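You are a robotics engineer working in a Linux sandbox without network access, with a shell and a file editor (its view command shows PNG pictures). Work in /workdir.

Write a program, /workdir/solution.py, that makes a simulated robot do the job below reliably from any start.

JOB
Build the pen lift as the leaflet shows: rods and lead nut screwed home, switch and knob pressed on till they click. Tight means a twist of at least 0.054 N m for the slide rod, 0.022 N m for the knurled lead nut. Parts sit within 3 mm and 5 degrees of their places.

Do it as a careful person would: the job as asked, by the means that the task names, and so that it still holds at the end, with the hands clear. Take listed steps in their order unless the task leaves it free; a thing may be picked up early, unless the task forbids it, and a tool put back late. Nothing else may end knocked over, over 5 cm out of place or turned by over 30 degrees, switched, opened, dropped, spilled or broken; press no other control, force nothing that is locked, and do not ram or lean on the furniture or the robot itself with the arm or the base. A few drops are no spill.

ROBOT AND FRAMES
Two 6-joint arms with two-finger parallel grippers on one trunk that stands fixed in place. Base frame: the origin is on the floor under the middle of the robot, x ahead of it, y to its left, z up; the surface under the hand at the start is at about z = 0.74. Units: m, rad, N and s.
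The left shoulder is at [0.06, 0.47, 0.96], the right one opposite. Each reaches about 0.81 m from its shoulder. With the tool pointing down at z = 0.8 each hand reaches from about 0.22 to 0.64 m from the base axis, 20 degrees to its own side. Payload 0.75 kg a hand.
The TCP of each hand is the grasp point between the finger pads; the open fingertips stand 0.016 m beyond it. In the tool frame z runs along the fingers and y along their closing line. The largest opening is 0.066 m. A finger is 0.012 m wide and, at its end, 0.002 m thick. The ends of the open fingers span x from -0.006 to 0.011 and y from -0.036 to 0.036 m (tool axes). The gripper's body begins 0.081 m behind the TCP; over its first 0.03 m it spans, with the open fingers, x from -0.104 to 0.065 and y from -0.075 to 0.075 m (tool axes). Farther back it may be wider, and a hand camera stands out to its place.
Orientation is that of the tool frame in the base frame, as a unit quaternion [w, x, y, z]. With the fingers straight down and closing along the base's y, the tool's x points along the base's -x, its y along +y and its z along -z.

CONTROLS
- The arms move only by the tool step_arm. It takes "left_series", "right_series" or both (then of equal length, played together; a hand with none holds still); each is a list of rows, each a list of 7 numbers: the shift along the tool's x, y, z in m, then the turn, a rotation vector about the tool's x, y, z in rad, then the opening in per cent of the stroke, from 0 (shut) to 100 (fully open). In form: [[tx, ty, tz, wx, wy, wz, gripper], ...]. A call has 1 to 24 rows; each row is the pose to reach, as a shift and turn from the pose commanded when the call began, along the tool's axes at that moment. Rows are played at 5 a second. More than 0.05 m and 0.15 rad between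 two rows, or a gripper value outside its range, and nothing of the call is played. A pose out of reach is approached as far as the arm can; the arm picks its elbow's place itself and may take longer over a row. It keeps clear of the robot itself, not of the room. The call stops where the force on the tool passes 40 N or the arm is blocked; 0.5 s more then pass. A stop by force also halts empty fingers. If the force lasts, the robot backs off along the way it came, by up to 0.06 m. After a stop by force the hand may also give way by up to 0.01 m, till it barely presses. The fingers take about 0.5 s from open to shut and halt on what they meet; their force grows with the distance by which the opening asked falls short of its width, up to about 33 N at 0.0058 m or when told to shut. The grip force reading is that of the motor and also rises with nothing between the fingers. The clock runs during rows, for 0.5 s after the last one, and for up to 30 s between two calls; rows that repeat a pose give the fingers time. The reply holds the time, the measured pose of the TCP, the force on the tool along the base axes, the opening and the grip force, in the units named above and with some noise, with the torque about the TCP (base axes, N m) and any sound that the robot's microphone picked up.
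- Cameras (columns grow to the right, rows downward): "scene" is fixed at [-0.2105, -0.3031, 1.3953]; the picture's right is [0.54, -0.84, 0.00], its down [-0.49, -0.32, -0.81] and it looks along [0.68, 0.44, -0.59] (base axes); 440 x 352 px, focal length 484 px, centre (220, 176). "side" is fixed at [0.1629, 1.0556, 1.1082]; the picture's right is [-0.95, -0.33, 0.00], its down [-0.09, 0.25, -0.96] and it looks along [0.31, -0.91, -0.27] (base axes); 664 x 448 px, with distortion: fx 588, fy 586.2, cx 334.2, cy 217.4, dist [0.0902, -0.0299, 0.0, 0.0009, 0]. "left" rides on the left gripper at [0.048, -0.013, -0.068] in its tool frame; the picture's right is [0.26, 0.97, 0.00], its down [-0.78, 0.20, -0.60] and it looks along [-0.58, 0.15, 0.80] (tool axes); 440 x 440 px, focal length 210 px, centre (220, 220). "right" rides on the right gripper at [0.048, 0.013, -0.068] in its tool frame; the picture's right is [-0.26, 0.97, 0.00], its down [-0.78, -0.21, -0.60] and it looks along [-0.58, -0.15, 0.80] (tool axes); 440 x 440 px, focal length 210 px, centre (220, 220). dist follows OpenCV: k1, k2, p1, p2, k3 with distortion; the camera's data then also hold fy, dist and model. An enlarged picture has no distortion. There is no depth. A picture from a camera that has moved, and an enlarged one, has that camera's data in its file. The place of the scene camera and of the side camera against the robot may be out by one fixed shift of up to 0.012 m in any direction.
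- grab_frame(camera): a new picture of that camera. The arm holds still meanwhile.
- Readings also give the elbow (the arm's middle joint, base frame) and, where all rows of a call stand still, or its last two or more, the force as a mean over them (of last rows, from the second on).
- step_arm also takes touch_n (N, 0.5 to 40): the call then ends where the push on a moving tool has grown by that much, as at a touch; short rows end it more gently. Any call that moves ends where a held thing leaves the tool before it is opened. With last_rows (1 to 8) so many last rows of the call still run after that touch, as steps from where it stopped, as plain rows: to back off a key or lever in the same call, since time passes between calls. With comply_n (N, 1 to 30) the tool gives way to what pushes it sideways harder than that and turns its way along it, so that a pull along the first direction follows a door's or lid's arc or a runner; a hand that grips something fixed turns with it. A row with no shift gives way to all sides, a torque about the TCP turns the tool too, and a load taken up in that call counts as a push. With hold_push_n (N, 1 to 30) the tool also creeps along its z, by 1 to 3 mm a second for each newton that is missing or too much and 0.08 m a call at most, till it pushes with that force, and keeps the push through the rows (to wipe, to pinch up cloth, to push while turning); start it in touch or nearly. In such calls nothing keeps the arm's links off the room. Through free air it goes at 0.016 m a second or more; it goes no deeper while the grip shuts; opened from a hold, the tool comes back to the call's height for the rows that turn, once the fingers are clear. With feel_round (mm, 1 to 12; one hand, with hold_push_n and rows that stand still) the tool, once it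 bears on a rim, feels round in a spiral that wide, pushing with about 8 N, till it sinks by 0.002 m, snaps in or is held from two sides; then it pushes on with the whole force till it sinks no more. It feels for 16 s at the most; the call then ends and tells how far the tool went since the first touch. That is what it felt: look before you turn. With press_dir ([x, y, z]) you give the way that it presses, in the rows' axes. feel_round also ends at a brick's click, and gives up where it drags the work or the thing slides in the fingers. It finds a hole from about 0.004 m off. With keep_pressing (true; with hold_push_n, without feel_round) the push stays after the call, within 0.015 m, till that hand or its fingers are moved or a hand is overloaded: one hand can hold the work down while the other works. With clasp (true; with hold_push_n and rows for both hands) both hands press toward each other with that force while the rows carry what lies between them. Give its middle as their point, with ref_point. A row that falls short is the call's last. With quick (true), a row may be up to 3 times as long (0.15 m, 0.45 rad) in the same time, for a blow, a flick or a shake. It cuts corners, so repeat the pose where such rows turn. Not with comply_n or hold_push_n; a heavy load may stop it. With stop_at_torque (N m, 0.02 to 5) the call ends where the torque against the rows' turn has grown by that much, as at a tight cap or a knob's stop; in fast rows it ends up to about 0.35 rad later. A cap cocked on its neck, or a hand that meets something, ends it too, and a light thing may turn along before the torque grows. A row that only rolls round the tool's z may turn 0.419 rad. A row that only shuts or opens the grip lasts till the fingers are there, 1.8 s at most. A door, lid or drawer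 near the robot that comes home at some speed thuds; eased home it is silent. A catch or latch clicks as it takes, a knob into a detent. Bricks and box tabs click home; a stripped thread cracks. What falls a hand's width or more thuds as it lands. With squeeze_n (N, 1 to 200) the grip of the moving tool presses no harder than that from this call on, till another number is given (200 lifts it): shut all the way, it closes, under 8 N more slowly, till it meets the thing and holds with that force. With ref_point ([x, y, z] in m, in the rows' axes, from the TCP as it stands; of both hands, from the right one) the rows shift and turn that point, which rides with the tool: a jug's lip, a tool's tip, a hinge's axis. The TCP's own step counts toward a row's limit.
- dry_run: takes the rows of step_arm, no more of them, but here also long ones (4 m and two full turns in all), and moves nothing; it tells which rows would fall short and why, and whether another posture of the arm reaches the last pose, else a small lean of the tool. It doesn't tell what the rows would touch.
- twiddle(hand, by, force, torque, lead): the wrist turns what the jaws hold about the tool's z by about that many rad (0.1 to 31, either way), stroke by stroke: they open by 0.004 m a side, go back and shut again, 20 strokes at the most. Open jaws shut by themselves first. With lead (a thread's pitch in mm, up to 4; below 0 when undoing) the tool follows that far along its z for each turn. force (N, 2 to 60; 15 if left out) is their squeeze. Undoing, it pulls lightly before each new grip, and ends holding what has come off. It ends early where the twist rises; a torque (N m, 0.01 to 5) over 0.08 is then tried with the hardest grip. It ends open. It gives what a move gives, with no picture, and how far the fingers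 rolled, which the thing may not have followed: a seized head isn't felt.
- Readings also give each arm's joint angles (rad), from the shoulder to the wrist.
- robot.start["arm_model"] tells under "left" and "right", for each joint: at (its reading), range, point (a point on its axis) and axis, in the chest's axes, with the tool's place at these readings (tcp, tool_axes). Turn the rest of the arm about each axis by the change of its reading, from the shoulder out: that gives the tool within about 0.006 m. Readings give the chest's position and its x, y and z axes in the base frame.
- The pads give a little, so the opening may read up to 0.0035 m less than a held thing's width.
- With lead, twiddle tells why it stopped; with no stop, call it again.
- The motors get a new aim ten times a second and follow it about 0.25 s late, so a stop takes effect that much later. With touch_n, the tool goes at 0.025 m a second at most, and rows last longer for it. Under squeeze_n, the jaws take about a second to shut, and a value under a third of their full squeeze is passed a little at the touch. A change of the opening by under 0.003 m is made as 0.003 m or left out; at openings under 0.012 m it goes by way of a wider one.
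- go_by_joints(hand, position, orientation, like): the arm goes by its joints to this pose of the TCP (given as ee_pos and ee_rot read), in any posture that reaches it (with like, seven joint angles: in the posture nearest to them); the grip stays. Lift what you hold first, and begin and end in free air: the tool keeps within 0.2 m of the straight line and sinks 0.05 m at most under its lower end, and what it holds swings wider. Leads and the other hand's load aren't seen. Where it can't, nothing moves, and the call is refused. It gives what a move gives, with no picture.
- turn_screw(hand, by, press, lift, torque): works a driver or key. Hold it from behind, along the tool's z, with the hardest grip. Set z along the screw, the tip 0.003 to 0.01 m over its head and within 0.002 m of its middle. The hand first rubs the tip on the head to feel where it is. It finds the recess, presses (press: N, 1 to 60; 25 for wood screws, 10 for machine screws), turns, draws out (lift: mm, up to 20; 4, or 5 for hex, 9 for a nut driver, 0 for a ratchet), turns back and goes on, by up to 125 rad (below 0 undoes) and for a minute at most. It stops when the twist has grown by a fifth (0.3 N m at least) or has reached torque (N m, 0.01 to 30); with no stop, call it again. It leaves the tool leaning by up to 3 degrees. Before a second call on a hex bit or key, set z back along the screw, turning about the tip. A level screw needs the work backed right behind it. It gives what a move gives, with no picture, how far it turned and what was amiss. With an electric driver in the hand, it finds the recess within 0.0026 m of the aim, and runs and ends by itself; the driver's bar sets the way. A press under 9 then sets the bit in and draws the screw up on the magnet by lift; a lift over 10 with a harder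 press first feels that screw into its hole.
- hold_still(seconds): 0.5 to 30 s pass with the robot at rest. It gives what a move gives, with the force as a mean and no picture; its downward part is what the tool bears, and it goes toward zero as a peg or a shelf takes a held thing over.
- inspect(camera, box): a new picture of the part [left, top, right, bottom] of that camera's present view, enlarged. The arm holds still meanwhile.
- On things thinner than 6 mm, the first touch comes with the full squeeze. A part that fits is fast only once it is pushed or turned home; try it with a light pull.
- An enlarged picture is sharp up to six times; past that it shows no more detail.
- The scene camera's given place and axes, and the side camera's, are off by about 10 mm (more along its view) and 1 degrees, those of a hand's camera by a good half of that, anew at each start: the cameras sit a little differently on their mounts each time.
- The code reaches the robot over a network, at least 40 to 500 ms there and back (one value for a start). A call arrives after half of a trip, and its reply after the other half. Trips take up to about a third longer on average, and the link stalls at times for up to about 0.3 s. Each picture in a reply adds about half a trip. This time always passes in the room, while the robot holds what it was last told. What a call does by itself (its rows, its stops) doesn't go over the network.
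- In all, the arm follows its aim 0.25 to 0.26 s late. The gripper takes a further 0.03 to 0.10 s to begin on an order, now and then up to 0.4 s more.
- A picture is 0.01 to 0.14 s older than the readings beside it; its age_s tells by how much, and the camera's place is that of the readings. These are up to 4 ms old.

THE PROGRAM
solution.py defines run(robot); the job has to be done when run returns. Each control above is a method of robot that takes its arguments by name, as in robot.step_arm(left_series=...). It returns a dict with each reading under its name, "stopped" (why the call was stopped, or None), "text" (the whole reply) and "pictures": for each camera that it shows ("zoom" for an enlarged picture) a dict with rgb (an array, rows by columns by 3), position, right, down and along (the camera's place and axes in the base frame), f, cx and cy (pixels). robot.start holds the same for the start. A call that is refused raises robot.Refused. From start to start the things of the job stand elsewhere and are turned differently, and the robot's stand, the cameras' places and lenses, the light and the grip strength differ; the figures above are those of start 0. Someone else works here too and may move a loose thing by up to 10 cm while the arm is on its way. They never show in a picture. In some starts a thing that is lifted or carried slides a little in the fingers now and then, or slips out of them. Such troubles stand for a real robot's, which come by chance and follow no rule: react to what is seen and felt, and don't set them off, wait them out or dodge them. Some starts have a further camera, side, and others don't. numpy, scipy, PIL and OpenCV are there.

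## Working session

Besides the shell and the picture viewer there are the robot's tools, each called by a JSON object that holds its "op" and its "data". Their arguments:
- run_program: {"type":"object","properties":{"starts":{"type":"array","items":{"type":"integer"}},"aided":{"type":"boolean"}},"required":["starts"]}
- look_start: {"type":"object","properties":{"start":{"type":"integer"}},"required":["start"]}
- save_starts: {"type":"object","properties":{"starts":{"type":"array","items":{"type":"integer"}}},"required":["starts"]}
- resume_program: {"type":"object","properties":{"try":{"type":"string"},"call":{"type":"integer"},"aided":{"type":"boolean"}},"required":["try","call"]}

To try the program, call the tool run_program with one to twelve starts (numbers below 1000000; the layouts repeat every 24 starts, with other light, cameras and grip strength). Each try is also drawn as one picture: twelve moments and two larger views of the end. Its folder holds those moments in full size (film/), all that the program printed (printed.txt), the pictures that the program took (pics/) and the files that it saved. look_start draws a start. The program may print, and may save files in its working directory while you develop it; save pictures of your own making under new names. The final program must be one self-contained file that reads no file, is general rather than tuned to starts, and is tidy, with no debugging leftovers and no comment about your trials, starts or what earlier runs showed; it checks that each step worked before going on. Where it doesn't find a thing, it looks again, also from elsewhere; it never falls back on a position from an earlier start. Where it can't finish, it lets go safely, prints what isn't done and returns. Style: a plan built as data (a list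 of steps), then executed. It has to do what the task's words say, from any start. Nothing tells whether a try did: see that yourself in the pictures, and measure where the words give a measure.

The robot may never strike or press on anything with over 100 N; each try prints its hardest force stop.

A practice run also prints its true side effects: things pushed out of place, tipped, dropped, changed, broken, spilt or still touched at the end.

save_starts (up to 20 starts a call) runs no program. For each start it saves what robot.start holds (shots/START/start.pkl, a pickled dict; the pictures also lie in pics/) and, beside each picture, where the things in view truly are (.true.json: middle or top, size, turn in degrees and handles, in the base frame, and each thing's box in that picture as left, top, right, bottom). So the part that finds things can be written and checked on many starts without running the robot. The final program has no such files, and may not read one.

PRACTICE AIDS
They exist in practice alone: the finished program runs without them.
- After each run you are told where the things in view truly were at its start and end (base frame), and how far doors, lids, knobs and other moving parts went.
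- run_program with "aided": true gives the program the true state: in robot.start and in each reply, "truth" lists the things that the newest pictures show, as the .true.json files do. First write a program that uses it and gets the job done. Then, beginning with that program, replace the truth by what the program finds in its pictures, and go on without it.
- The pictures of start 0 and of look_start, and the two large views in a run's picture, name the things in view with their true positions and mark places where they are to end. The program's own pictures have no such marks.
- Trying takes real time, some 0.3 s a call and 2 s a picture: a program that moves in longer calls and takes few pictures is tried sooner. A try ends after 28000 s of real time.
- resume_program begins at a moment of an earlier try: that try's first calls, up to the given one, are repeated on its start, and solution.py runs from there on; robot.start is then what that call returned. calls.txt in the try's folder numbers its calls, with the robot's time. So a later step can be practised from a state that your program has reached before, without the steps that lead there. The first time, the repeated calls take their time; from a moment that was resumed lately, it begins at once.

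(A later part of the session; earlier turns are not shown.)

```bash
cd /workdir && cat src/b_fit.py src/c_hand.py
```

```text
# ---------------------------------------------------------------- pictures and model fitting

class View:
    """A picture with its lens, the camera's pose and the pixels that the fingers leave free."""

    def __init__(self, picture, pose, free=None):
        self.rgb = np.ascontiguousarray(picture["rgb"])
        self.f = float(picture["f"])
        self.centre = np.array([picture["cx"], picture["cy"]]) - 0.5
        self.size = np.array(self.rgb.shape[1::-1])
        self.pose = pose
        self.free = np.ones(self.rgb.shape[:2], bool) if free is None else free
        self.smooth = cv2.GaussianBlur(self.rgb.astype(np.float32), (0, 0), 0.7)

    def seen_from(self, pose):
        """The same picture, with the camera's pose given in another frame."""
        other = object.__new__(View)
        other.__dict__.update(self.__dict__, pose=pose)
        return other

    def project(self, points):
        c = apply(inv(self.pose), points)
        return c[..., :2] / np.maximum(c[..., 2:], 1e-3) * self.f + self.centre

    def depth(self, point):
        return (point - self.pose[:3, 3]) @ self.pose[:3, 2]

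    def ray(self, uv):
        xy = (np.asarray(uv, float) - self.centre) / self.f
        return np.concatenate([xy, np.ones_like(xy[..., :1])], -1) @ self.pose[:3, :3].T

    def on_level(self, uv, z):
        d = self.ray(uv)
        return self.pose[:3, 3] + d * (z - self.pose[2, 3]) / np.minimum(d[..., 2:], -1e-3)

    def shows(self, uv, border=3):
        inside = np.all((uv > border) & (uv < self.size - 1 - border), axis=-1)
        ij = np.clip(np.round(uv), 0, self.size - 1).astype(int)
        return inside & self.free[ij[..., 1], ij[..., 0]]

    def sample(self, uv, image=None):
        grid = uv.reshape(len(uv), -1, 2).astype(np.float32)
        image = self.smooth if image is None else image
        values = cv2.remap(image, grid, None, cv2.INTER_LINEAR, borderMode=cv2.BORDER_REPLICATE)
        return values.reshape(*uv.shape[:-1], -1)

    def edges_across(self, uv, normals, reach):
        """Offsets and strengths (0 to 1) of the colour edges along each normal."""
        steps = np.arange(-reach - 2, reach + 3.0)
        line = uv[:, None] + steps[:, None] * normals[:, None]
        sideways = np.array([-2.0, 0.0, 2.0])[:, None] * (normals[:, ::-1] * [1, -1])[:, None]
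        colour = self.sample(line[:, :, None] + sideways[:, None]).mean(2)
        g = np.linalg.norm(colour[:, 2:] - colour[:, :-2], axis=2) / 2
        a, b, c = g[:, :-2], g[:, 1:-1], g[:, 2:]
        peak = (b > a) & (b >= c) & self.shows(line[:, 2:-2], 1)
        offsets = steps[2:-2] + np.where(peak, (a - c) / np.minimum(2 * (a - 2 * b + c), -1e-6), 0)
        floor = 3.0 + 0.03 * colour[:, 2:-2].mean(2)
        return offsets, peak * b ** 2 / (b ** 2 + floor ** 2)


class Shape:
    """The edges of a part and the solids that hide them; built in mm, kept in m."""

    def __init__(self, step=2.0):
        self.step = step
        self.points, self.tangents = np.zeros((0, 3)), np.zeros((0, 3))
        self.flank = np.zeros(0)
        self.drums, self.blocks = np.zeros((0, 5)), np.zeros((0, 6))

    def _add(self, points, tangents, flank=0.0):
        self.points = np.vstack([self.points, points * MM])
        self.tangents = np.vstack([self.tangents, np.broadcast_to(tangents, points.shape)])
        self.flank = np.r_[self.flank, np.full(len(points), flank * MM)]
        return self

    def line(self, a, b, flank=0.0):
        a, b = np.array(a, float), np.array(b, float)
        n = max(1, int(norm(b - a) / self.step + 0.3719))
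        return self._add(a + ((np.arange(n) + 0.5) / n)[:, None] * (b - a), unit(b - a), flank)

    def ring(self, r, z, at=(0, 0), least=20):
        a = np.linspace(0, 2 * np.pi, max(least, int(2 * np.pi * r / self.step)), endpoint=False)
        return self._add(np.c_[at[0] + r * np.cos(a), at[1] + r * np.sin(a), z + 0 * a],
                         np.c_[-np.sin(a), np.cos(a), 0 * a])

    def drum(self, r, z0, z1, at=(0, 0), rims=(0, 1)):
        self.drums = np.vstack([self.drums, np.array([*at, r, z0, z1]) * MM])
        for i in rims:
            self.ring(r, (z0, z1)[i], at)
        return self.line([*at, z0], [*at, z1], r).line([*at, z0], [*at, z1], -r)

    def oblong(self, x0, x1, y0, y1, z, corner=0.0):
        for y in (y0, y1):
            self.line([x0 + corner, y, z], [x1 - corner, y, z])
        for x in (x0, x1):
            self.line([x, y0 + corner, z], [x, y1 - corner, z])
        return self

    def solid(self, x0, x1, y0, y1, z0, z1):
        self.blocks = np.vstack([self.blocks, np.array([x0, y0, z0, x1, y1, z1]) * MM])
        return self

    def block(self, x0, x1, y0, y1, z0, z1, corner=0.0):
        self.oblong(x0, x1, y0, y1, z0, corner).oblong(x0, x1, y0, y1, z1, corner)
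        return self.solid(x0, x1, y0, y1, z0, z1)

    def near(self, point, radius):
        """The same solids, with only the edges near a point."""
        other, keep = Shape(), np.linalg.norm(self.points - point, axis=1) < radius
        other.points, other.tangents, other.flank = self.points[keep], self.tangents[keep], self.flank[keep]
        other.drums, other.blocks = self.drums, self.blocks
        return other

    def outline_from(self, eye):
        """Edge points as seen from `eye`: those on a drum's axis move out to its flanks."""
        d = eye[:2] - self.points[:, :2]
        distance = np.maximum(np.linalg.norm(d, axis=1), 1e-6)
        u = d / distance[:, None]
        r = np.abs(self.flank)
        c = np.minimum(r / distance, 1.0)
        points = self.points.copy()
        points[:, :2] += (r * c)[:, None] * u + (self.flank * np.sqrt(1 - c * c))[:, None] * u[:, ::-1] * [-1, 1]
        return points, c < 0.9

    def hides(self, eye, points, grow=-0.15 * MM):
        """Which points lie behind or inside the solids, as seen from `eye`."""
        d = points - eye
        d = np.where(np.abs(d) < 1e-9, 1e-9, d)[:, None]
        hidden = np.zeros(len(points), bool)
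        if len(self.blocks):
            t0, t1 = (self.blocks[:, :3] - grow - eye) / d, (self.blocks[:, 3:] + grow - eye) / d
            near, far = np.minimum(t0, t1).max(2), np.maximum(t0, t1).min(2)
            hidden |= np.any((near < far) & (near < 1) & (far > 0), axis=1)
        if len(self.drums):
            o = eye[:2] - self.drums[:, :2]
            a, b = np.sum(d[..., :2] ** 2, 2), np.sum(d[..., :2] * o, 2)
            root = np.sqrt(np.maximum(b * b - a * (np.sum(o * o, 1) - (self.drums[:, 2] + grow) ** 2), 0))
            t0 = (self.drums[:, 3] - grow - eye[2]) / d[..., 2]
            t1 = (self.drums[:, 4] + grow - eye[2]) / d[..., 2]
            near = np.maximum((-b - root) / a, np.minimum(t0, t1))
            far = np.minimum((-b + root) / a, np.maximum(t0, t1))
            hidden |= np.any((near < far) & (near < 1) & (far > 0), axis=1)
        return hidden

    @cached_property
    def bounds(self):
        x, y, r, z0, z1 = self.drums.T
        boxes = np.vstack([self.blocks, np.c_[x - r, y - r, z0, x + r, y + r, z1]])
        return np.array([boxes[:, :3].min(0), boxes[:, 3:].max(0)])

    def distance(self, points):
        """Signed distance of each point from the solids."""
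        p = points[:, None]
        beyond = [np.maximum(self.blocks[:, :3] - p, p - self.blocks[:, 3:]),
                  np.stack([np.linalg.norm(p[..., :2] - self.drums[:, :2], axis=2) - self.drums[:, 2],
                            np.maximum(self.drums[:, 3] - p[..., 2], p[..., 2] - self.drums[:, 4])], -1)]
        return np.hstack([np.linalg.norm(np.maximum(b, 0), axis=2) + np.minimum(b.max(2), 0) for b in beyond]).min(1)

    @cached_property
    def skin(self):
        """Points spread over the surface of the solids."""
        points = [box_skin(block[:3], block[3:], 7 * MM) for block in self.blocks]
        for x, y, r, z0, z1 in self.drums:
            points += [[x, y, z] + r * heading(a) for z in np.linspace(z0, z1, 2 + int((z1 - z0) / 0.012))
                       for a in np.linspace(0, 2 * np.pi, 4 * int(1 + r / 0.004), endpoint=False)]
        return np.vstack(points)


def box_skin(low, high, step):
    grid = np.stack(np.meshgrid(*[np.linspace(a, b, 2 + int((b - a) / step)) for a, b in zip(low, high)]), -1)
    return grid[np.any((grid == low) | (grid == high), axis=-1)]


class Group:
    """Several shapes that move as one."""

    def __init__(self, members):
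        self.members = [(shape, at, inv(at)) for shape, at in members]
        self.points = np.vstack([apply(at, shape.points) for shape, at in members])
        self.tangents = np.vstack([shape.tangents @ at[:3, :3].T for shape, at in members])

    def outline_from(self, eye):
        parts = [(at, *shape.outline_from(apply(back, eye))) for shape, at, back in self.members]
        return np.vstack([apply(at, p) for at, p, _ in parts]), np.concatenate([keep for _, _, keep in parts])

    def hides(self, eye, points, grow=-0.15 * MM):
        return np.any([shape.hides(apply(back, eye), apply(back, points), grow)
                       for shape, _, back in self.members], axis=0)


def visible_edges(view, shape, pose, screens=()):
    """Indices, places, pixels and picture normals of the edge points that the view shows."""
    eye = view.pose[:3, 3]
    local, keep = shape.outline_from(apply(inv(pose), eye))
    points = apply(pose, local)
    uv = view.project(points)
    index = np.flatnonzero(keep & (view.depth(points) > 0.01) & view.shows(uv))
    index = index[~shape.hides(apply(inv(pose), eye), local[index])]
    for other, at in screens:
        index = index[~other.hides(apply(inv(at), eye), apply(inv(at), points[index]), 0.7 * MM)]
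    points, uv = points[index], uv[index]
    along = unit(view.project(points + 1e-4 * shape.tangents[index] @ pose[:3, :3].T) - uv)
    return index, points, uv, along[:, ::-1] * [1, -1]


def edge_rows(view, points, normals, pivot):
    """How each point moves along its picture normal when the part shifts, or turns about `pivot`."""
    c = apply(inv(view.pose), points)
    g = np.c_[normals, -np.sum(normals * c[:, :2], 1) / c[:, 2]] * (view.f / c[:, 2:])
    g = g @ view.pose[:3, :3].T
    return np.c_[g, np.cross(points - pivot, g)]


def nudged(pose, x, pivot):
    R = turn(x[3:])
    return frame(pivot + x[:3] + R @ (pose[:3, 3] - pivot), R @ pose[:3, :3])


def spread(shift, tilt, yaw=None, height=None):
    """A pose's uncertainty, from mm and degrees."""
    return np.r_[np.array([shift, shift, shift if height is None else height]) * MM,
                 np.radians([tilt, tilt, tilt if yaw is None else yaw])]


class Fit:
    """Pulls a shape's edges onto the edges in some views, from a guess with a known spread."""

    def __init__(self, views, shape, guess, doubt, start=None, reach=2 * MM, screens=(), pivot=None):
        pose = guess if start is None else start
        local = shape.points.mean(0) if pivot is None else pivot
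        prior = np.diag(1 / doubt ** 2)
        self.pose, self.support, self.count, self.information = pose, 0.0, 0, np.zeros((6, 6))
        self.strain = 0.0
        finest = min(max(v.depth(apply(pose, local)), 0.03) / v.f for v in views)
        levels = max(2, int(np.ceil(np.log2(max(reach / finest, 1.0)))) + 2)
        for level in range(levels):
            centre = apply(pose, local)
            off = np.r_[centre - apply(guess, local), turn_vector(pose[:3, :3] @ guess[:3, :3].T)]
            looks = [self._look(v, shape, pose, centre, reach / 2 ** level, screens) for v in views]
            looks = [look for look in looks if look]
            if not looks:
                self.support = 0.0
                return
            x = np.zeros(6)
            for _ in range(4):
                H, g, weights = np.zeros((6, 6)), np.zeros(6), []
                for rows, offsets, strengths, sigma in looks:
                    w = strengths * np.exp(-0.5 * ((offsets - (rows @ x)[:, None]) / sigma) ** 2)
                    best = np.arange(len(w)), w.argmax(1)
                    weighted = rows.T * w[best] / sigma ** 2
                    H += weighted @ rows
                    g += weighted @ offsets[best]
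                    weights.append(w[best])
                x = np.linalg.solve(H + prior, g - prior @ off)
            pose = nudged(pose, x, centre)
        weights = np.concatenate(weights)
        self.pose, self.pivot, self.information = pose, apply(pose, local), H
        self.support, self.count = float(weights.mean()), len(weights)
        self.strain = norm((off + x) / doubt)

    @staticmethod
    def _look(view, shape, pose, centre, reach, screens):
        _, points, uv, normals = visible_edges(view, shape, pose, screens)
        if len(points) < 5:
            return None
        sigma = float(np.clip(reach * view.f / np.median(view.depth(points)), 1.0, 16.0))
        return (edge_rows(view, points, normals, centre), *view.edges_across(uv, normals, int(2 * sigma) + 2), sigma)


class EdgeMap:
    """Edge strength by direction in a shrunken picture, for sliding outlines over it."""
    BINS = 8

    def __init__(self, view, scale, pad):
        self.view, self.scale, self.pad = view, min(scale, 1.0), int(pad * min(scale, 1.0)) + 1
        image = cv2.resize(view.smooth, None, fx=self.scale, fy=self.scale, interpolation=cv2.INTER_AREA)
        gx, gy = cv2.Sobel(image, -1, 1, 0) / 8, cv2.Sobel(image, -1, 0, 1) / 8
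        xx, xy, yy = (cv2.transform(p, np.ones((1, 3))) for p in (gx * gx, gx * gy, gy * gy))
        total = xx + yy + 1e-6
        free = cv2.resize(view.free.astype(np.uint8), total.shape[::-1], interpolation=cv2.INTER_NEAREST)
        strength = total / (total + (4 + 0.04 * image[..., 1]) ** 2)
        self.maps = []
        for a in np.arange(self.BINS) * np.pi / self.BINS:
            c, s = float(np.cos(a)), float(np.sin(a))
            share = (c * c * xx + 2 * c * s * xy + s * s * yy) / total
            layer = np.where(free, strength * share * share * share, np.float32(0.15))
            layer = 0.5 * (layer + cv2.dilate(layer, np.ones((3, 3), np.uint8)))
            self.maps.append(np.pad(layer, self.pad + 1))

    def slide(self, shape, pose, screens=(), most=150):
        """The best score of the shape's outline within the pad, and the pose shifted there."""
        view, side = self.view, 2 * self.pad + 1
        _, points, uv, normals = visible_edges(view, shape, pose, screens)
        if len(uv) < 10:
            return 0.0, pose
        pick = np.linspace(0, len(uv) - 1, min(most, len(uv))).astype(int)
        bins = np.round(np.arctan2(normals[pick, 1], normals[pick, 0]) / np.pi * self.BINS).astype(int) % self.BINS
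        total = np.zeros((side, side), np.float32)
        for (u, v), b in zip(((uv[pick] + 0.5) * self.scale).astype(int) + 1, bins):
            total += self.maps[b][v:v + side, u:u + side]
        _, best, _, where = cv2.minMaxLoc(total)
        middle, eye = points.mean(0), view.pose[:3, 3]
        aim = view.ray(view.project(middle) + (np.array(where) - self.pad) / self.scale)
        return best / len(pick), shifted(pose, eye + unit(aim) * norm(middle - eye) - middle)


def best_fit(views, shape, guesses, doubt, pad=8 * MM, screens=(), pivot=None, keep=3, cell=0.7 * MM):
    """Slide each guessed pose over the first view, refine the likeliest ones and return the best fit."""
    view = views[0]
    pixel = max(view.depth(apply(guesses[0], shape.points.mean(0) if pivot is None else pivot)), 0.05) / view.f
    edges = EdgeMap(view, pixel / cell, pad / pixel)
    starts = sorted(((*edges.slide(shape, guess, screens), guess) for guess in guesses), key=lambda s: -s[0])
    fits = [Fit(views, shape, guess, doubt, start, 2 * cell, screens, pivot) for _, start, guess in starts[:keep]]
    return max(fits, key=lambda fit: fit.support * min(fit.count, 40))


# ---------------------------------------------------------------- the gripper's shape

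STROKE = 66 * MM
PADS = np.array([3.3, 0.0, 15.3]) * MM
# Sections of a finger in mm: z, least and greatest x, inner and outer y beyond half the opening.
FINGER = np.array([[15.3, -1.6, 8.3, 0.0, 2.0], [-20, -14.3, 15.4, 3.5, 15.5], [-38, -21, 23, 5.3, 23],
                   [-49, -25, 29, 6.7, 25], [-64, -24, 27, 8, 25], [-81, -18, 21, 8, 26]])


def finger_corners(width, side, sections=FINGER):
    corners = [[[x, side * (y + width / 2 / MM), z] for x, y in ((x0, y0), (x1, y0), (x1, y1), (x0, y1))]
               for z, x0, x1, y0, y1 in sections]
    return np.array(corners) * MM


@lru_cache
def hand_cloud(width_mm):
    """Balls (x, y, z, radius) that cover the hand, with a margin that grows away from the fingertips."""
    points = []
    for z in (15.3, 11, 6, 0, -7, -14, -22, -30, -39, -49, -60, -71):
        x0, x1, y0, y1 = (np.interp(-z, -FINGER[:, 0], column) for column in FINGER.T[1:])
        ring = box_skin([x0, y0 + width_mm / 2], [x1, y1 + width_mm / 2], 4 + (15.3 - z) / 12)
        points += [np.c_[ring * [1, side], np.full(len(ring), z)] for side in (-1, 1)]
    for low, high in (([-22, -75, -110], [25, 75, -77]), ([-84, -22, -110], [66, 22, -82]),
                      ([-106, -22, -135], [-50, 22, -96]), ([44, -25, -92], [68, 25, -68])):
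        points.append(box_skin(low, high, 13))
    points = np.vstack(points)
    margin = 0.05 * np.linalg.norm(points - [3.3, 0, 15.3], axis=1) * np.clip((15.3 - points[:, 2]) / 60, 0, 1)
    return np.vstack([np.c_[points, margin], [[0, 0, z, 52] for z in (-130, -165, -200)]]) * MM


def finger_outline(width):
    """The edges of the fingers that the hand's own camera sees against the room."""
    shape = Shape(1.0)
    for side in (-1, 1):
        y = width / 2 / MM - 0.07
        inner, outer = np.array([-1.59, side * y, 15.34]), np.array([8.25, side * (y + 2.03), 15.34])
        shape.line(inner, [8.25, side * y, 15.34])
        shape.line(inner, inner + 55 * np.array([-0.359, side * 0.101, -1]))
        shape.line(outer, outer + 36 * np.array([0.199, side * 0.443, -1]))
    return shape


def free_of_fingers(view, width):
    """The pixels not covered by the fingers; the view's pose is given in the tool frame."""
    covered = np.zeros(view.rgb.shape[:2], np.uint8)
    for side in (-1, 1):
        uv = np.clip(view.project(finger_corners(width, side)), -3e4, 3e4)
        for pair in zip(uv, uv[1:]):
            cv2.fillConvexPoly(covered, cv2.convexHull(np.vstack(pair).round().astype(np.int32)), 1)
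    grow = 2 * int(1.5 + view.f / 250) + 1
    return cv2.dilate(covered, np.ones((grow, grow), np.uint8)) == 0


def fit_camera_mount(picture, nominal, width):
    """Where the camera truly sits in the tool frame, judged from the fingers in its picture."""
    view, shape = View(picture, nominal), finger_outline(width)
    edges = EdgeMap(view, 0.5, 50)
    guesses = [edges.slide(shape, frame(nominal[:3, :3] @ [x, y, z]))
               for x in (-0.008, 0, 0.008) for y in (-0.008, 0, 0.008) for z in np.arange(-7, 8) * 0.003]
    guesses.sort(key=lambda guess: -guess[0])
    fits = [Fit([view], shape, np.eye(4), spread(10, 1), start, 3 * MM, pivot=nominal[:3, 3])
            for _, start in guesses[:4]]
    best = max(fits, key=lambda fit: fit.support * fit.count)
    return inv(best.pose) @ nominal, best.support
```

```bash
cd /workdir && cat src/a_kin.py src/d_arm.py
```

```text
import time  #D
from functools import cached_property, lru_cache

import cv2
import numpy as np
from scipy import ndimage
from scipy.spatial.transform import Rotation

EX, EY, EZ = np.eye(3)
MM = 0.001
TABLE = 0.74


# ---------------------------------------------------------------- geometry

def unit(v):
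    return v / np.maximum(np.linalg.norm(v, axis=-1, keepdims=True), 1e-12)


def norm(v):
    return float(np.linalg.norm(v))


def wrap(a, period=2 * np.pi):
    return (a + period / 2) % period - period / 2


def turn(w):
    """Rotation matrix of a rotation vector."""
    return cv2.Rodrigues(np.asarray(w, float))[0]


def turn_vector(R):
    return Rotation.from_matrix(R).as_rotvec()


def nearest_rotation(M):
    return Rotation.from_matrix(M).as_matrix()


def frame(p=(0, 0, 0), R=None):
    T = np.eye(4)
    T[:3, 3] = p
    if R is not None:
        T[:3, :3] = R
    return T


def inv(T):
    return frame(-T[:3, :3].T @ T[:3, 3], T[:3, :3].T)


def apply(T, points):
    return np.asarray(points, float) @ T[:3, :3].T + T[:3, 3]


def shifted(T, d):
    return frame(T[:3, 3] + d, T[:3, :3])


def angle_between(a, b):
    return float(np.arctan2(norm(np.cross(a, b)), np.dot(a, b)))


def swing(a, b):
    """The smallest rotation that takes direction a to direction b."""
    axis = np.cross(a, b)
    if norm(axis) < 1e-9:
        axis = np.cross(a, EX if abs(a[0]) < 0.9 else EY)
    return turn(unit(axis) * angle_between(a, b))


def blend(A, B, s):
    R = turn(s * turn_vector(B[:3, :3] @ A[:3, :3].T)) @ A[:3, :3]
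    return frame(A[:3, 3] + s * (B[:3, 3] - A[:3, 3]), R)


def heading(a):
    return np.array([np.cos(a), np.sin(a), 0.0])


def tool_axes(azimuth, pitch=0.0):
    """Fingers down and the camera on the side `azimuth`; pitch > 0 lifts the camera over the fingers."""
    return turn(EZ * azimuth) @ np.diag([1.0, -1.0, -1.0]) @ turn(EY * pitch)


# ---------------------------------------------------------------- arm kinematics

class Kinematics:
    """A six-joint arm with a spherical wrist, measured from the robot's own arm model."""
    JOINTS = [0, 1, 3, 4, 5, 6]

    def __init__(self, start, hand):
        model = start["arm_model"][hand]
        at = np.array(model["at"])[self.JOINTS]
        points = np.array(model["point"])[self.JOINTS]
        axes = np.array(model["axis"])[self.JOINTS]
        self.low, self.high = np.array(model["range"])[self.JOINTS].T
        self.side = float(np.sign(axes[0, 2]))
        self.shoulder = points[1] + np.round(start["chest position"], 3)
        upper = points[2] - points[1]
        self.upper = norm(upper)
        self.fore = round(norm(points[4] - points[2]), 3)
        self.hand = norm(np.array(model["tcp"]) - points[4])
        self.crank = np.arctan2(upper @ heading(self.side * at[0]), upper[2]) - at[1]
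        tool = frame(self.shoulder - points[1] + model["tcp"], nearest_rotation(np.array(model["tool_axes"]).T))
        self.zero = self.inverse(tool, 1.0, -1.0) - at

    def chain(self, q):
        """The tool's pose, and a point on each joint's axis with that axis."""
        s = self.side
        R1 = turn(EZ * s * q[0])
        R3 = R1 @ turn(EY * (q[1] + q[2]))
        R4 = R3 @ turn(EZ * s * q[3])
        R5 = R4 @ turn(EY * q[4])
        elbow = self.shoulder + R1 @ turn(EY * (q[1] + self.crank))[:, 2] * self.upper
        wrist = elbow + R3[:, 2] * self.fore
        T = frame(wrist + R5[:, 2] * self.hand, R5 @ turn(EZ * s * q[5]))
        points = np.array([self.shoulder, self.shoulder, elbow, wrist, wrist, wrist])
        axes = np.array([s * EZ, R1[:, 1], R1[:, 1], s * R3[:, 2], R4[:, 1], s * R5[:, 2]])
        return T, points, axes

    def forward(self, q):
        return self.chain(q)[0]

    def jacobian(self, q):
        T, points, axes = self.chain(q)
        return np.vstack([np.cross(axes, T[:3, 3] - points).T, axes.T])

    def inverse(self, T, stretch=0.992, margin=0.03):
        """Joint angles for a tool pose (elbow up, wrist not flipped), or None."""
        d = T[:3, 3] - T[:3, 2] * self.hand - self.shoulder
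        reach = norm(d)
        if not 0.16 < reach < stretch * (self.upper + self.fore):
            return None
        yaw = np.arctan2(d[1], d[0])
        bend = np.arccos((reach ** 2 - self.upper ** 2 - self.fore ** 2) / (2 * self.upper * self.fore))
        lean = (np.arctan2(np.hypot(d[0], d[1]), d[2])
                - np.arctan2(self.fore * np.sin(bend), self.upper + self.fore * np.cos(bend)))
        W = (turn(EZ * yaw) @ turn(EY * (lean + bend))).T @ T[:3, :3]
        q = np.array([self.side * yaw, lean - self.crank, bend + self.crank,
                      self.side * np.arctan2(W[1, 2], W[0, 2]), np.arccos(np.clip(W[2, 2], -1, 1)),
                      self.side * np.arctan2(W[2, 1], -W[2, 0])])
        return q if np.all(q > self.low + margin) and np.all(q < self.high - margin) else None


# ---------------------------------------------------------------- one arm

class Trouble(Exception):
    """A move or a check did not go as it should."""


def picture_pose(picture):
    return frame(picture["position"], nearest_rotation(np.array([picture[k] for k in ("right", "down", "along")]).T))


class Arm:
    """An arm with its hand camera. Poses are true ones: the joint readings plus calibrated offsets."""
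    # How far a joint rests from its aim (sag) and lags behind it (slack), in rad; the shoulder's grow with its load.
    SAG = np.array([0.0, 3.0, 7.0, 0.0, 1.0, 0.0]) * 1e-3
    SLACK = np.array([2.8, 8.5, 8.5, 3.2, 4.0, 3.0]) * 1e-3
    LOAD_SAG, LOAD_SLACK = np.eye(6)[1] * 3.0e-3, np.eye(6)[1] * 1.85e-3

    def __init__(self, robot, hand):
        self.robot, self.hand = robot, hand
        self.kin = Kinematics(robot.start, hand)
        self.offsets = np.zeros(6)
        self.bias = np.zeros((2, 6))
        self.opening = STROKE
        self.take(robot.start)
        self.aim, self.aim_known = self.q, False
        picture = robot.start["pictures"][hand]
        self.given_mount, self.pictures = inv(self.reading) @ picture_pose(picture), 1
        self.mount, self.mount_support = fit_camera_mount(picture, self.given_mount, self.width)
        self.whole, self.whole_width = View(picture, self.mount), None
        self.load = None

    def take(self, reply):
        w, x, y, z = reply[self.hand + "_ee_rot"]
        self.reply = reply
        self.reading = frame(reply[self.hand + "_ee_pos"], Rotation.from_quat([x, y, z, w]).as_matrix())
        self.width = reply[self.hand + "_gripper_width"]
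        q = self.kin.inverse(self.reading, 1.0, -1.0)
        self.q = np.array(reply[self.hand + "_joint angles"])[self.kin.JOINTS] if q is None else q

    def pose_at(self, q):
        return self.kin.forward(q + self.offsets)

    @property
    def pose(self):
        return self.pose_at(self.q)

    def joints_for(self, pose, stretch=0.985):
        """Joint readings at which the tool truly has this pose, or None if the arm can't hold it well."""
        q = self.kin.inverse(pose, stretch, 0.08)
        return None if q is None or q[4] < 0.2 or abs(q[3]) > 2.0 else q - self.offsets

    def lag(self, q, direction):
        """Reading minus aim for joints that last moved in this direction (-1 to 1 each)."""
        T, points, _ = self.kin.chain(q)
        levers = (np.array([points[2], points[3], points[3] + 0.09 * T[:3, 2]]) - points[0])
        load = 9.81 * np.dot([0.75, 0.35, 0.8], levers @ heading(self.kin.side * q[0]))
        learnt = (self.bias[0] * (1 - direction) + self.bias[1] * (1 + direction)) / 2
        return self.SAG + self.LOAD_SAG * load - direction * (self.SLACK + self.LOAD_SLACK * load) + learnt

    def restate_aim(self):
        """Tell the motors an absolute aim again; needed in free air at the start and after a stop."""
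        aim = self.q - self.lag(self.q, 0)
        T = self.kin.forward(aim)
        x, y, z, w = Rotation.from_matrix(T[:3, :3]).as_quat().tolist()
        self.take(self.robot.go_by_joints(hand=self.hand, position=T[:3, 3].tolist(), orientation=[w, x, y, z],
                                          like=np.insert(aim, 2, 0).tolist()))
        self.aim, self.aim_known = aim, True

    def play(self, aims, **options):
        """Send the motors through these aims, with rows in between where they lie too far apart."""
        rows = [self.aim]
        for aim in aims:
            last = rows[-1]
            step = self.kin.jacobian((aim + last) / 2) @ (aim - last)
            n = int(max(norm(step[:3]) / 0.04, norm(step[3:]) / 0.135)) + 1
            rows += [last + (aim - last) * (i + 1) / n for i in range(n)]
        for first in range(1, len(rows), 24):
            back = inv(self.kin.forward(self.aim))
            steps = [back @ self.kin.forward(aim) for aim in rows[first:first + 24]]
            series = [[*T[:3, 3].tolist(), *turn_vector(T[:3, :3]).tolist(), 100 * self.opening / STROKE]
                      for T in steps]
            self.take(self.robot.step_arm(**{self.hand + "_series": series}, **options))
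            self.aim = rows[first + len(steps) - 1]
            if self.reply["stopped"]:
                self.aim, self.aim_known = self.q - self.lag(self.q, 0), False
                raise Trouble(f"the {self.hand} arm was stopped: {self.reply['stopped']}")

    def follow(self, path, learn=True):
        """Move through joint readings, taking up the joints' slack first and easing into the last one."""
        path = [self.q, *path]
        last = path[-1] - path[-2]
        directions = [np.clip((b - a) / 0.0008, -1, 1) for a, b in zip(path, path[1:])]
        aims = [self.q - self.lag(self.q, 0.85 * directions[0])]
        aims += [q - self.lag(q, d) for q, d in zip(path[1:], directions)]
        size = max(np.abs(last).max(), 1e-6)
        aims[-1:] = [aims[-1] - last * min(share, most / size) for share, most in ((0.4, 0.03), (0.1, 0.006), (0, 0))]
        self.play(aims)
        if learn:
            miss = np.clip(self.q - path[-1], -0.008, 0.008)
            self.bias += 0.12 * miss * np.abs(directions[-1]) + 0.25 * miss * np.clip(
                [-directions[-1], directions[-1]], 0, 1)

    def line_to(self, pose, step=12 * MM):
        here = self.pose
        n = int(max(norm(pose[:3, 3] - here[:3, 3]) / step,
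                    norm(turn_vector(pose[:3, :3] @ here[:3, :3].T)) / 0.12)) + 1
        path = [self.joints_for(blend(here, pose, (i + 1) / n), 0.997) for i in range(n)]
        if any(q is None for q in path):
            raise Trouble(f"the {self.hand} arm can't reach there")
        return path

    def glide(self, pose, learn=True, step=12 * MM):
        self.follow(self.line_to(pose, step), learn)

    def settle(self, pose, point=PADS, within=0.5 * MM, tries=6):
        """Move to a pose, then correct until the given point of the tool is where it belongs."""
        self.glide(pose)
        for _ in range(tries):
            miss = apply(pose, point) - apply(self.pose, point)
            if norm(miss * [1, 1, 0.5]) < within:
                break
            skew = norm(turn_vector(pose[:3, :3] @ self.pose[:3, :3].T))
            self.glide(pose if skew > 0.015 else shifted(self.pose, miss))
        return apply(pose, point) - apply(self.pose, point)

    def grip(self, opening, **options):
        self.opening = float(np.clip(opening, 0, STROKE))
        self.play([self.aim] * 3, **options)

    def look(self, point=None, radius=None):
        """A picture from the hand camera: the whole view, or enlarged round a point."""
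        if point is None:
            return self.view_of(self.robot.grab_frame(camera=self.hand)["pictures"][self.hand])
        return self.look_at(point[None], radius)

    def lens(self, pose=None):
        """The camera's whole view as it would be at a tool pose."""
        if self.whole_width != self.width:
            self.whole.pose, self.whole_width = self.mount, self.width
            self.whole.free = free_of_fingers(self.whole, self.width)
        return self.whole.seen_from((self.pose if pose is None else pose) @ self.mount)

    def look_at(self, points, margin):
        lens = self.lens()
        uv = np.vstack([lens.project(points + side * margin * unit(np.cross(points - lens.pose[:3, 3], axis)))
                        for axis in lens.pose[:3, :2].T for side in (-1, 1)])
        uv = np.clip(uv, 0, lens.size)
        return self.look_in((uv.min(0) + uv.max(0)) / 2, np.ptp(uv, axis=0).max())

    def look_in(self, centre, side):
        full = self.whole.size.min()
        side = int(np.clip(side, full / 6 + 1, full - 2))
        left, top = np.clip(np.asarray(centre) - side / 2, 0, full - side).astype(int).tolist()
        return self.view_of(self.robot.inspect(camera=self.hand,
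                                               box=[left, top, left + side, top + side])["pictures"]["zoom"])

    def view_of(self, picture):
        given = picture_pose(picture)
        self.pictures += 1
        self.given_mount = blend(self.given_mount, inv(self.reading) @ given, 1 / self.pictures)
        q = self.kin.inverse(given @ inv(self.given_mount), 1.0, -1.0)
        self.q = self.q if q is None else q
        view = View(picture, self.mount)
        view.free = free_of_fingers(view, self.width)
        view.arm, view.q, view.pose = self, self.q, self.pose @ self.mount
        return view
```

```bash
cd /workdir && cat src/e_parts.py src/f_survey.py src/g_bench.py src/h_plan.py
```

```text
# ---------------------------------------------------------------- the things of the job (sizes in mm)

BOARD_TOP = 9 * MM
ROD_X, ROD_Y = 52.0, 10.0
SEAT_X, PEN_Y = 26.3, -42.0
HOLDERS = {"rod": [(70.5, 76), (5, 76)], "pen": [(72, 12)]}


def board_shape():
    return Shape(6.0).block(-109.8, 109.8, -109.8, 109.8, 0, 9, corner=2)


def holder_board_shape():
    shape = board_shape()
    for at in HOLDERS["rod"]:
        shape.drum(11.35, 9, 44.4, at)
    return shape.drum(12, 9, 51.5, HOLDERS["pen"][0]).drum(4.5, 9, 17, (-75, 8)).drum(4.5, 9, 17, (-15, 8))


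def peg_board_shape():
    shape = board_shape().solid(-75, -67, -82, -42, 9, 15.5).solid(-5, 3, -82, -42, 9, 15.5)
    for x, y, top in ((-78, 77, 16), (-20, 77, 16), (36, 77, 13), (-78, 20, 13), (-20, 20, 13), (36, 20, 14),
                      (76, -62, 13)):
        shape.drum(4.7, 9, top, (x, y), rims=())
    return shape


def leaflet_shape():
    return Shape(8.0).oblong(-210, 210, 0, 300, 0).solid(-212, 212, -2, 302, -60, 0)


def base_shape():
    shape = Shape(3.0).oblong(-84.7, 84.7, -54.7, 54.7, 13.8, 2).oblong(-85, 85, -55, 55, 0, 2)
    shape.solid(-84.8, 84.8, -54.8, 54.8, 0, 13.8)
    for x in (-ROD_X, ROD_X):
        shape.drum(10.6, 13.8, 30, (x, ROD_Y)).ring(4.45, 30, (x, ROD_Y))
    shape.block(-25.6, 25.6, ROD_Y - 25.6, ROD_Y + 25.6, 13.8, 21.4, 1)
    return shape.oblong(-21.5, 21.5, ROD_Y - 21.5, ROD_Y + 21.5, 21.4, 1)


def motor_shape():
    shape = Shape().oblong(-21, 21, -21, 21, 0, 4).oblong(-21, 21, -21, 21, 38, 4)
    shape.solid(-21, 21, -17, 17, 0, 38).solid(-17, 17, -21, 21, 0, 38)
    for x, y in ((1, 1), (1, -1), (-1, 1), (-1, -1)):
        shape.line([21 * x, 17 * y, 38], [17 * x, 21 * y, 38]).ring(1.6, 38, (15.6 * x, 15.6 * y), 8)
        shape.line([21 * x, 17 * y, 0], [21 * x, 17 * y, 38]).line([17 * x, 21 * y, 0], [17 * x, 21 * y, 38])
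    return shape.drum(11, 38, 40, rims=(1,)).drum(4, 40, 104, rims=()).drum(3, 104, 153.5, rims=(1,))


def rod_shape():
    shape = Shape().drum(3, 0, 8, rims=(0,)).drum(4.97, 8, 112)
    return shape.drum(3.4, 112, 121.3, rims=(1,)).ring(1.9, 123)


def pen_shape():
    shape = Shape().drum(1, 0, 12, rims=()).drum(5.5, 12, 66, rims=(0,))
    return shape.drum(7.85, 66, 69).drum(5.5, 69, 108, rims=(1,))


def carriage_shape():
    shape = Shape(2.5).block(-70, 70, -15, 15, 0, 16, 2).solid(-11.9, 11.9, -55.9, -14, 0, 16.2)
    for z in (0, 16.2):
        shape.line([-10, -55.9, z], [10, -55.9, z])
        for x in (-11.9, 11.9):
            shape.line([x, -54, z], [x, -16, z])
    shape.ring(9.85, 16, (-ROD_X, 0)).ring(9.85, 16, (ROD_X, 0)).ring(4.7, 16).ring(5.8, 16.2, (0, PEN_Y))
    return shape.oblong(SEAT_X - 7.7, SEAT_X + 7.7, -12.4, 12.4, 19.3)


def bridge_shape():
    shape = Shape(2.5).block(-65, 65, -13.9, 13.9, 0, 12, 2).ring(9.9, 12, least=60).ring(4, 0)
    for z in (0, 12):
        shape.ring(3.8, z, (-ROD_X, 0)).ring(3.8, z, (ROD_X, 0))
    return shape


def switch_shape():
    shape = Shape(1.2).block(-6, 6, -9.9, 9.9, 0, 14.9, 0.5).drum(2.2, 14.9, 18.4)
    for x, y in ((1, 1), (1, -1), (-1, 1), (-1, -1)):
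        shape.line([6 * x, 9.9 * y, 0], [6 * x, 9.9 * y, 14.9])
    return shape


def tube(r, height, *rings):
    shape = Shape(1.2).drum(r, 0, height)
    for ring in rings:
        shape.ring(ring, 0).ring(ring, height)
    return shape


class Kind:
    """A kind of part. It looks the same `folds` times a turn (0: round), and also upside down if it `flips`.

    Each pinch is the point between the fingertips, the heading of the closing line and the width there.
    """

    def __init__(self, name, shape, pinches, folds=0, flips=False):
        self.name, self.shape, self.folds, self.flips = name, shape, folds, flips
        self.pinches = [(np.array(point) * MM, heading(a), width * MM) for point, a, width in pinches]
        self.middle = shape.bounds.mean(0)
        self.radius = norm(np.ptp(shape.bounds, axis=0)) / 2
        self.height = shape.bounds[1, 2]


def all_round(width, *heights):
    return [((0, 0, z), a, width) for z in heights for a in np.arange(12) * np.pi / 12]


MOTOR = Kind("motor", motor_shape(), all_round(8, 82), folds=1)
ROD = Kind("slide rod", rod_shape(), all_round(10, 94))
SLEEVE = Kind("stop sleeve", tube(9, 34, 5.4), all_round(18, 20), flips=True)
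CARRIAGE = Kind("carriage", carriage_shape(), [((x, 0, 6), np.pi / 2, 30) for x in (-22, 22)], folds=1)
BUSH = Kind("linear bearing", tube(9.5, 29, 8.0), all_round(19, 18), flips=True)
NUT = Kind("lead nut", Shape(1.2).drum(10.8, 0, 11).drum(6.2, 11, 16).ring(4.3, 16).ring(4.3, 0), all_round(21.6, 4))
SWITCH = Kind("switch", switch_shape(), [((0, 0, 7), np.pi / 2, 19.8), ((0, 0, 7), 0, 12)], folds=2)
BUMPER = Kind("bumper", tube(11, 10, 6.5), all_round(22, 4), flips=True)
BRIDGE = Kind("bridge", bridge_shape(), [((x, 0, 4), np.pi / 2, 27.8) for x in (0, -15, 15)], folds=2)
BEARING = Kind("red bearing", tube(9.5, 8, 8.03, 5.32, 3.85), all_round(19, 3), flips=True)
KNOB = Kind("knob", Shape(1.2).drum(13.2, 0, 15.5).drum(12, 15.5, 17, rims=(1,)).ring(3.6, 0), all_round(26.4, 5))
PEN = Kind("pen", pen_shape(), all_round(11, 90))
WEIGHT = Kind("weight", tube(12.5, 15, 6.5), all_round(25, 5), flips=True)
BASE = Kind("base", base_shape(), [], folds=1)


# ---------------------------------------------------------------- calibration on the boards

def upright(x, y, z, yaw):
    return frame([x, y, z], turn(EZ * yaw))


def yaw_of(pose):
    return float(np.arctan2(pose[1, 0], pose[0, 0]))


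def table_grid(cell, z):
    x, y = np.meshgrid(np.arange(0.16, 0.86, cell), np.arange(-0.6, 0.86, cell), indexing="ij")
    return np.stack([x, y, np.full_like(x, z)], -1)


def votes(views, images, points):
    """The mean of per-view images at these points, and how many views show each point."""
    total, count = 0.0, 0.0
    for view, image in zip(views, images):
        uv = view.project(points)
        shown = view.shows(uv) & (unit(points - view.pose[:3, 3])[..., 2] < -0.5)
        total, count = total + shown[..., None] * view.sample(uv, image), count + shown
    return total / np.maximum(count, 1)[..., None], count


def wooden(view):
    r, g, b = np.moveaxis(view.smooth + 3, -1, 0)
    return ((r > g) & (r < 1.55 * g) & (b < 0.92 * g) & (b > 0.42 * g) & (g > 45)).astype(np.float32)


def find_boards(views, z):
    """Rough poses of the two wooden boards, the left one first."""
    cell = 8 * MM
    points = table_grid(cell, z + BOARD_TOP)
    wood = votes(views, [wooden(view) for view in views], points)[0][..., 0].astype(np.float32)
    around = (np.indices((45, 45)).transpose(1, 2, 0) - 22) * cell
    yaws, scores = np.radians(np.arange(-135, -45, 3)), []
    for yaw in yaws:
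        out = np.abs(around @ turn(EZ * yaw)[:2, :2]).max(2)
        inside, rim = out < 0.11, (out > 0.11) & (out < 0.135)
        scores.append(cv2.filter2D(wood, -1, (inside / inside.sum() - rim / rim.sum()).astype(np.float32)))
    best, boards = np.max(scores, 0) * (np.abs(points[..., 1] - 0.15) < 0.55), []
    for _ in range(2):
        at = np.unravel_index(best.argmax(), best.shape)
        boards.append(upright(*points[at][:2], z, yaws[np.argmax(scores, 0)[at]]))
        best[np.linalg.norm(points - points[at], axis=2) < 0.2] = 0
    return sorted(boards, key=lambda pose: -pose[1, 3])


def rough_sightings(views, shape, poses):
    """Fits of the boards' outlines to the wood-coloured areas, for arms that are not calibrated yet."""
    sightings = []
    for view in views:
        plain = view.seen_from(view.pose)
        plain.smooth = cv2.GaussianBlur(np.dstack([cv2.medianBlur(wooden(view), 5) * 100] * 3), (0, 0), 1.2)
        edges = EdgeMap(plain, 0.33, 0.2 * view.f)
        for index, pose in enumerate(poses):
            turned = [pose @ frame(R=turn(EZ * yaw)) for yaw in (-0.06, 0, 0.06)]
            start = max((edges.slide(shape, guess) for guess in turned), key=lambda found: found[0])[1]
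            fit = Fit([plain], shape, pose, spread(30, 3), start, 8 * MM)
            if fit.count > 50 and fit.support > 0.35:
                sightings.append((view, index, fit))
    return sightings


def calibrate(arms, sightings, poses, looseness=1.0):
    """Joint offsets, table height and landmark poses that make all sightings of the landmarks agree."""
    own_error = np.diag(spread(0.7 * looseness, 0.12 * looseness) ** 2)
    rows = []
    for view, index, fit in sightings:
        H = fit.information / (4 * looseness ** 2)
        values, vectors = np.linalg.eigh(H @ np.linalg.inv(np.eye(6) + own_error @ H))
        rows.append((view, index, inv(view.pose) @ fit.pose, apply(inv(fit.pose), fit.pivot),
                     (vectors * np.sqrt(np.maximum(values, 0))).T))

    def unpack(x):
        mounts = [nudged(arm.mount, np.r_[0, 0, 0, tip, 0], PADS) for arm, tip in zip(arms, x[12:16].reshape(2, 2))]
        return x[:12].reshape(2, 6), mounts, [upright(a, b, x[16], yaw) for a, b, yaw in x[17:].reshape(-1, 3)]

    def misses(x):
        offsets, mounts, marks = unpack(x)
        out = []
        for view, index, in_camera, pivot, weight in rows:
            a = arms.index(view.arm)
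            seen = view.arm.kin.forward(view.q + offsets[a]) @ mounts[a] @ in_camera
            skew = seen[:3, :3] @ marks[index][:3, :3].T
            out.append(weight @ np.r_[apply(seen, pivot) - apply(marks[index], pivot),
                                      (skew - skew.T)[[2, 0, 1], [1, 2, 0]] / 2])
        return np.array(out)

    x = np.r_[arms[0].offsets, arms[1].offsets, np.zeros(4), poses[0][2, 3],
              np.ravel([[*T[:2, 3], yaw_of(T)] for T in poses])]
    expected = np.r_[np.zeros(16), TABLE, x[17:]]
    doubt = np.r_[np.full(12, 0.05), np.full(4, 0.004), 0.002, np.full(len(x) - 17, 0.1)]
    for _ in range(12):
        miss = misses(x)
        slopes = np.stack([(misses(x + 1e-5 * e) - miss) / 1e-5 for e in np.eye(len(x))], -1)
        step = np.zeros(len(x))
        for _ in range(8):
            size = np.linalg.norm(miss + slopes @ step, axis=1, keepdims=True)
            trust = 1 / np.sqrt(1 + (size / max(2.5, np.median(size))) ** 2)
            step = -np.linalg.lstsq(np.vstack([(trust[..., None] * slopes).reshape(-1, len(x)), np.diag(1 / doubt)]),
                                    np.r_[(trust * miss).ravel(), (x - expected) / doubt], rcond=None)[0]
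        x = x + step
        if np.abs(step).max() < 3e-4:
            break
    (arms[0].offsets, arms[1].offsets), (arms[0].mount, arms[1].mount), marks = unpack(x)
    return marks, float(np.median(size))


# ---------------------------------------------------------------- what stands where, and free ways between it

class Thing:
    """A part: loose on the table, in a hand (`hold`, tool frame) or fitted (`seat`, the base's frame)."""

    def __init__(self, kind, pose):
        self.kind, self.pose = kind, pose
        self.hold = self.seat = None

    @property
    def middle(self):
        return apply(self.pose, self.kind.middle)


def balls_at(pose, balls):
    return np.c_[apply(pose, balls[:, :3]), balls[:, 3] if balls.shape[1] > 3 else np.zeros(len(balls))]


def arm_balls(arm, q, width, thin=1):
    """Balls that cover the hand and the forearm."""
    T, points, _ = arm.kin.chain(q + arm.offsets)
    forearm = np.c_[np.linspace(points[2], points[3], 7), np.full(7, 0.05)]
    return np.vstack([balls_at(T, hand_cloud(round(width / MM))[::-thin]), forearm])


class Bench:
    def __init__(self):
        self.level = TABLE
        self.fixtures = []
        self.things = []
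        self.base = None

    def move_base(self, pose):
        self.base.pose = pose
        for thing in self.fitted():
            thing.pose = pose @ thing.seat

    def fitted(self, kind=None):
        return [t for t in self.things if t.seat is not None and kind in (None, t.kind)]

    def loose(self, kind=None):
        return [t for t in self.things if t.seat is None and t.hold is None and kind in (None, t.kind)]

    def solids(self, *skip):
        return self.fixtures + [(t.kind.shape, t.pose) for t in self.things if t.hold is None and t not in skip]

    def gaps(self, balls, *skip, far=0.03, table=True):
        """How far each ball is from the nearest obstacle, up to `far`."""
        gaps = np.minimum(balls[:, 2] - balls[:, 3] - self.level if table else np.full(len(balls), far), far)
        index = np.flatnonzero(balls[:, 2] < self.level + 0.35)
        points, reach = balls[index, :3], balls[index, 3] + far
        for shape, pose in self.solids(*skip):
            low, high = shape.bounds
            middle, half = apply(pose, (low + high) / 2), np.abs(pose[:3, :3]) @ (high - low) / 2
            near = np.flatnonzero(np.abs(points[:, 1] - middle[1]) < half[1] + reach)
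            near = near[(np.abs(points[near] - middle) - half).max(1) < reach[near]]
            if len(near):
                distance = shape.distance(apply(inv(pose), points[near])) - reach[near] + far
                gaps[index[near]] = np.minimum(gaps[index[near]], distance)
        return gaps

    def room(self, arm, poses, width, *skip):
        """The hand's least clearance over these tool poses; None if the arm can't reach one of them."""
        path = [arm.joints_for(pose) for pose in poses]
        if any(q is None for q in path) or np.ptp(path, axis=0).max() > 2:
            return None
        return self.gaps(np.vstack([arm_balls(arm, q, width) for q in path]), *skip, far=0.015).min()

    def route(self, arm, goal, load=None):
        """Joint readings that lead to a tool pose, over whatever stands in the way."""
        ends = arm.q, arm.joints_for(goal)
        if ends[1] is None:
            raise Trouble(f"the {arm.hand} arm can't reach there")
        best = None
        for height in (0, 0.09, 0.14, 0.19, 0.24, 0.29, 0.34):
            vias = [raised(arm, pose, self.level + height) for pose in (arm.pose, goal)]
            corners = [ends[0], *[q for q in vias if q is not None], ends[1]]
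            path = np.vstack([np.linspace(a, b, 2 + int(joint_way(b - a) / 0.015))
                              for a, b in zip(corners, corners[1:])])
            balls = [arm_balls(arm, q, arm.width, 3) for q in path]
            if load:
                balls = [np.vstack([b, balls_at(arm.pose_at(q) @ load.hold, load.kind.shape.skin)])
                         for b, q in zip(balls, path)]
            gaps = self.gaps(np.vstack(balls)).reshape(len(path), -1).min(1)
            way = np.r_[0, np.cumsum([joint_way(step) for step in np.diff(path, axis=0)])]
            wanted = np.minimum(0.022, np.minimum(gaps[0] + 0.08 * way, gaps[-1] + 0.08 * (way[-1] - way)) - 2 * MM)
            lack = max((wanted - gaps).max(), 0)
            if best is None or lack < best[0] - MM:
                best = lack, gaps.min() - min(gaps[0], gaps[-1], 6 * MM), corners
            if lack < MM:
                break
        if best[1] < -3 * MM:
            raise Trouble(f"the {arm.hand} arm has no free way")
        return [q for via in best[2][1:-1] for q in (via, via)] + [ends[1]]


def joint_way(step):
    """About how far the hand's corners travel when the joints make this step."""
    return norm(step * [0.5, 0.45, 0.35, 0.15, 0.2, 0.08])


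def raised(arm, pose, z):
    """Joint readings for a tool pose lifted to a height, and drawn in as far as that takes."""
    if z < pose[2, 3] + 0.01:
        return None
    inward = unit((arm.kin.shoulder - pose[:3, 3]) * [1, 1, 0])
    tries = (arm.joints_for(shifted(pose, EZ * (z - pose[2, 3]) + inward * d), 0.975) for d in np.arange(0, 0.2, 0.01))
    return next((q for q in tries if q is not None), None)


# ---------------------------------------------------------------- the plan

class Step:
    """One part's way into the pen lift. Heights are those of its underside over the table, in mm.

    It goes on or into the part `guide`, whose top it meets at the first of the `entries`; the others are
    further heights at which it may catch. `finish` is how it is made fast, `pitch` how far the hand may lean
    (degrees), and `fall` how far it may slide down by itself after the fingers have opened.
    """

    def __init__(self, number, kind, x, y, z, guide, entries, finish="release", pitch=30, fall=0):
        self.number, self.kind, self.guide, self.finish = number, kind, guide, finish
        self.seat = frame(np.array([x, ROD_Y + y, z]) * MM)
        self.entries = (np.array(entries) - z) * MM
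        self.pitch, self.fall = np.radians(pitch), fall * MM


PLAN = [
    Step(2, MOTOR, 0, 0, 14, BASE, [21.4]),
    Step(3, ROD, ROD_X, 0, 22, BASE, [30], "screw", pitch=0),
    Step(3, ROD, -ROD_X, 0, 22, BASE, [30], "screw", pitch=0),
    Step(4, SLEEVE, ROD_X, 0, 30, ROD, [145, 134], fall=35),
    Step(4, SLEEVE, -ROD_X, 0, 30, ROD, [145, 134], fall=35),
    Step(5, CARRIAGE, 0, 0, 64, MOTOR, [168, 145, 134, 118], fall=20),
    Step(6, BUSH, ROD_X, 0, 68, ROD, [145, 134, 80]),
    Step(6, BUSH, -ROD_X, 0, 68, ROD, [145, 134, 80]),
    Step(7, NUT, 0, 0, 80, MOTOR, [168, 118], "screw", pitch=0),
    Step(7, SWITCH, SEAT_X, 0, 80, CARRIAGE, [83.5], "press", pitch=10),
    Step(8, BUMPER, ROD_X, 0, 97, ROD, [145, 134], fall=5),
    Step(8, BUMPER, -ROD_X, 0, 97, ROD, [145, 134], fall=5),
    Step(9, BRIDGE, 0, 0, 134, MOTOR, [168, 145], pitch=20),
    Step(10, BEARING, 0, 0, 141, MOTOR, [168, 146], pitch=20, fall=6),
    Step(11, KNOB, 0, 0, 156, MOTOR, [168], "press", pitch=10),
    Step(12, PEN, 0, PEN_Y, 14, CARRIAGE, [80, 68]),
    Step(13, WEIGHT, 0, PEN_Y, 83, PEN, [122], fall=20),
]
```

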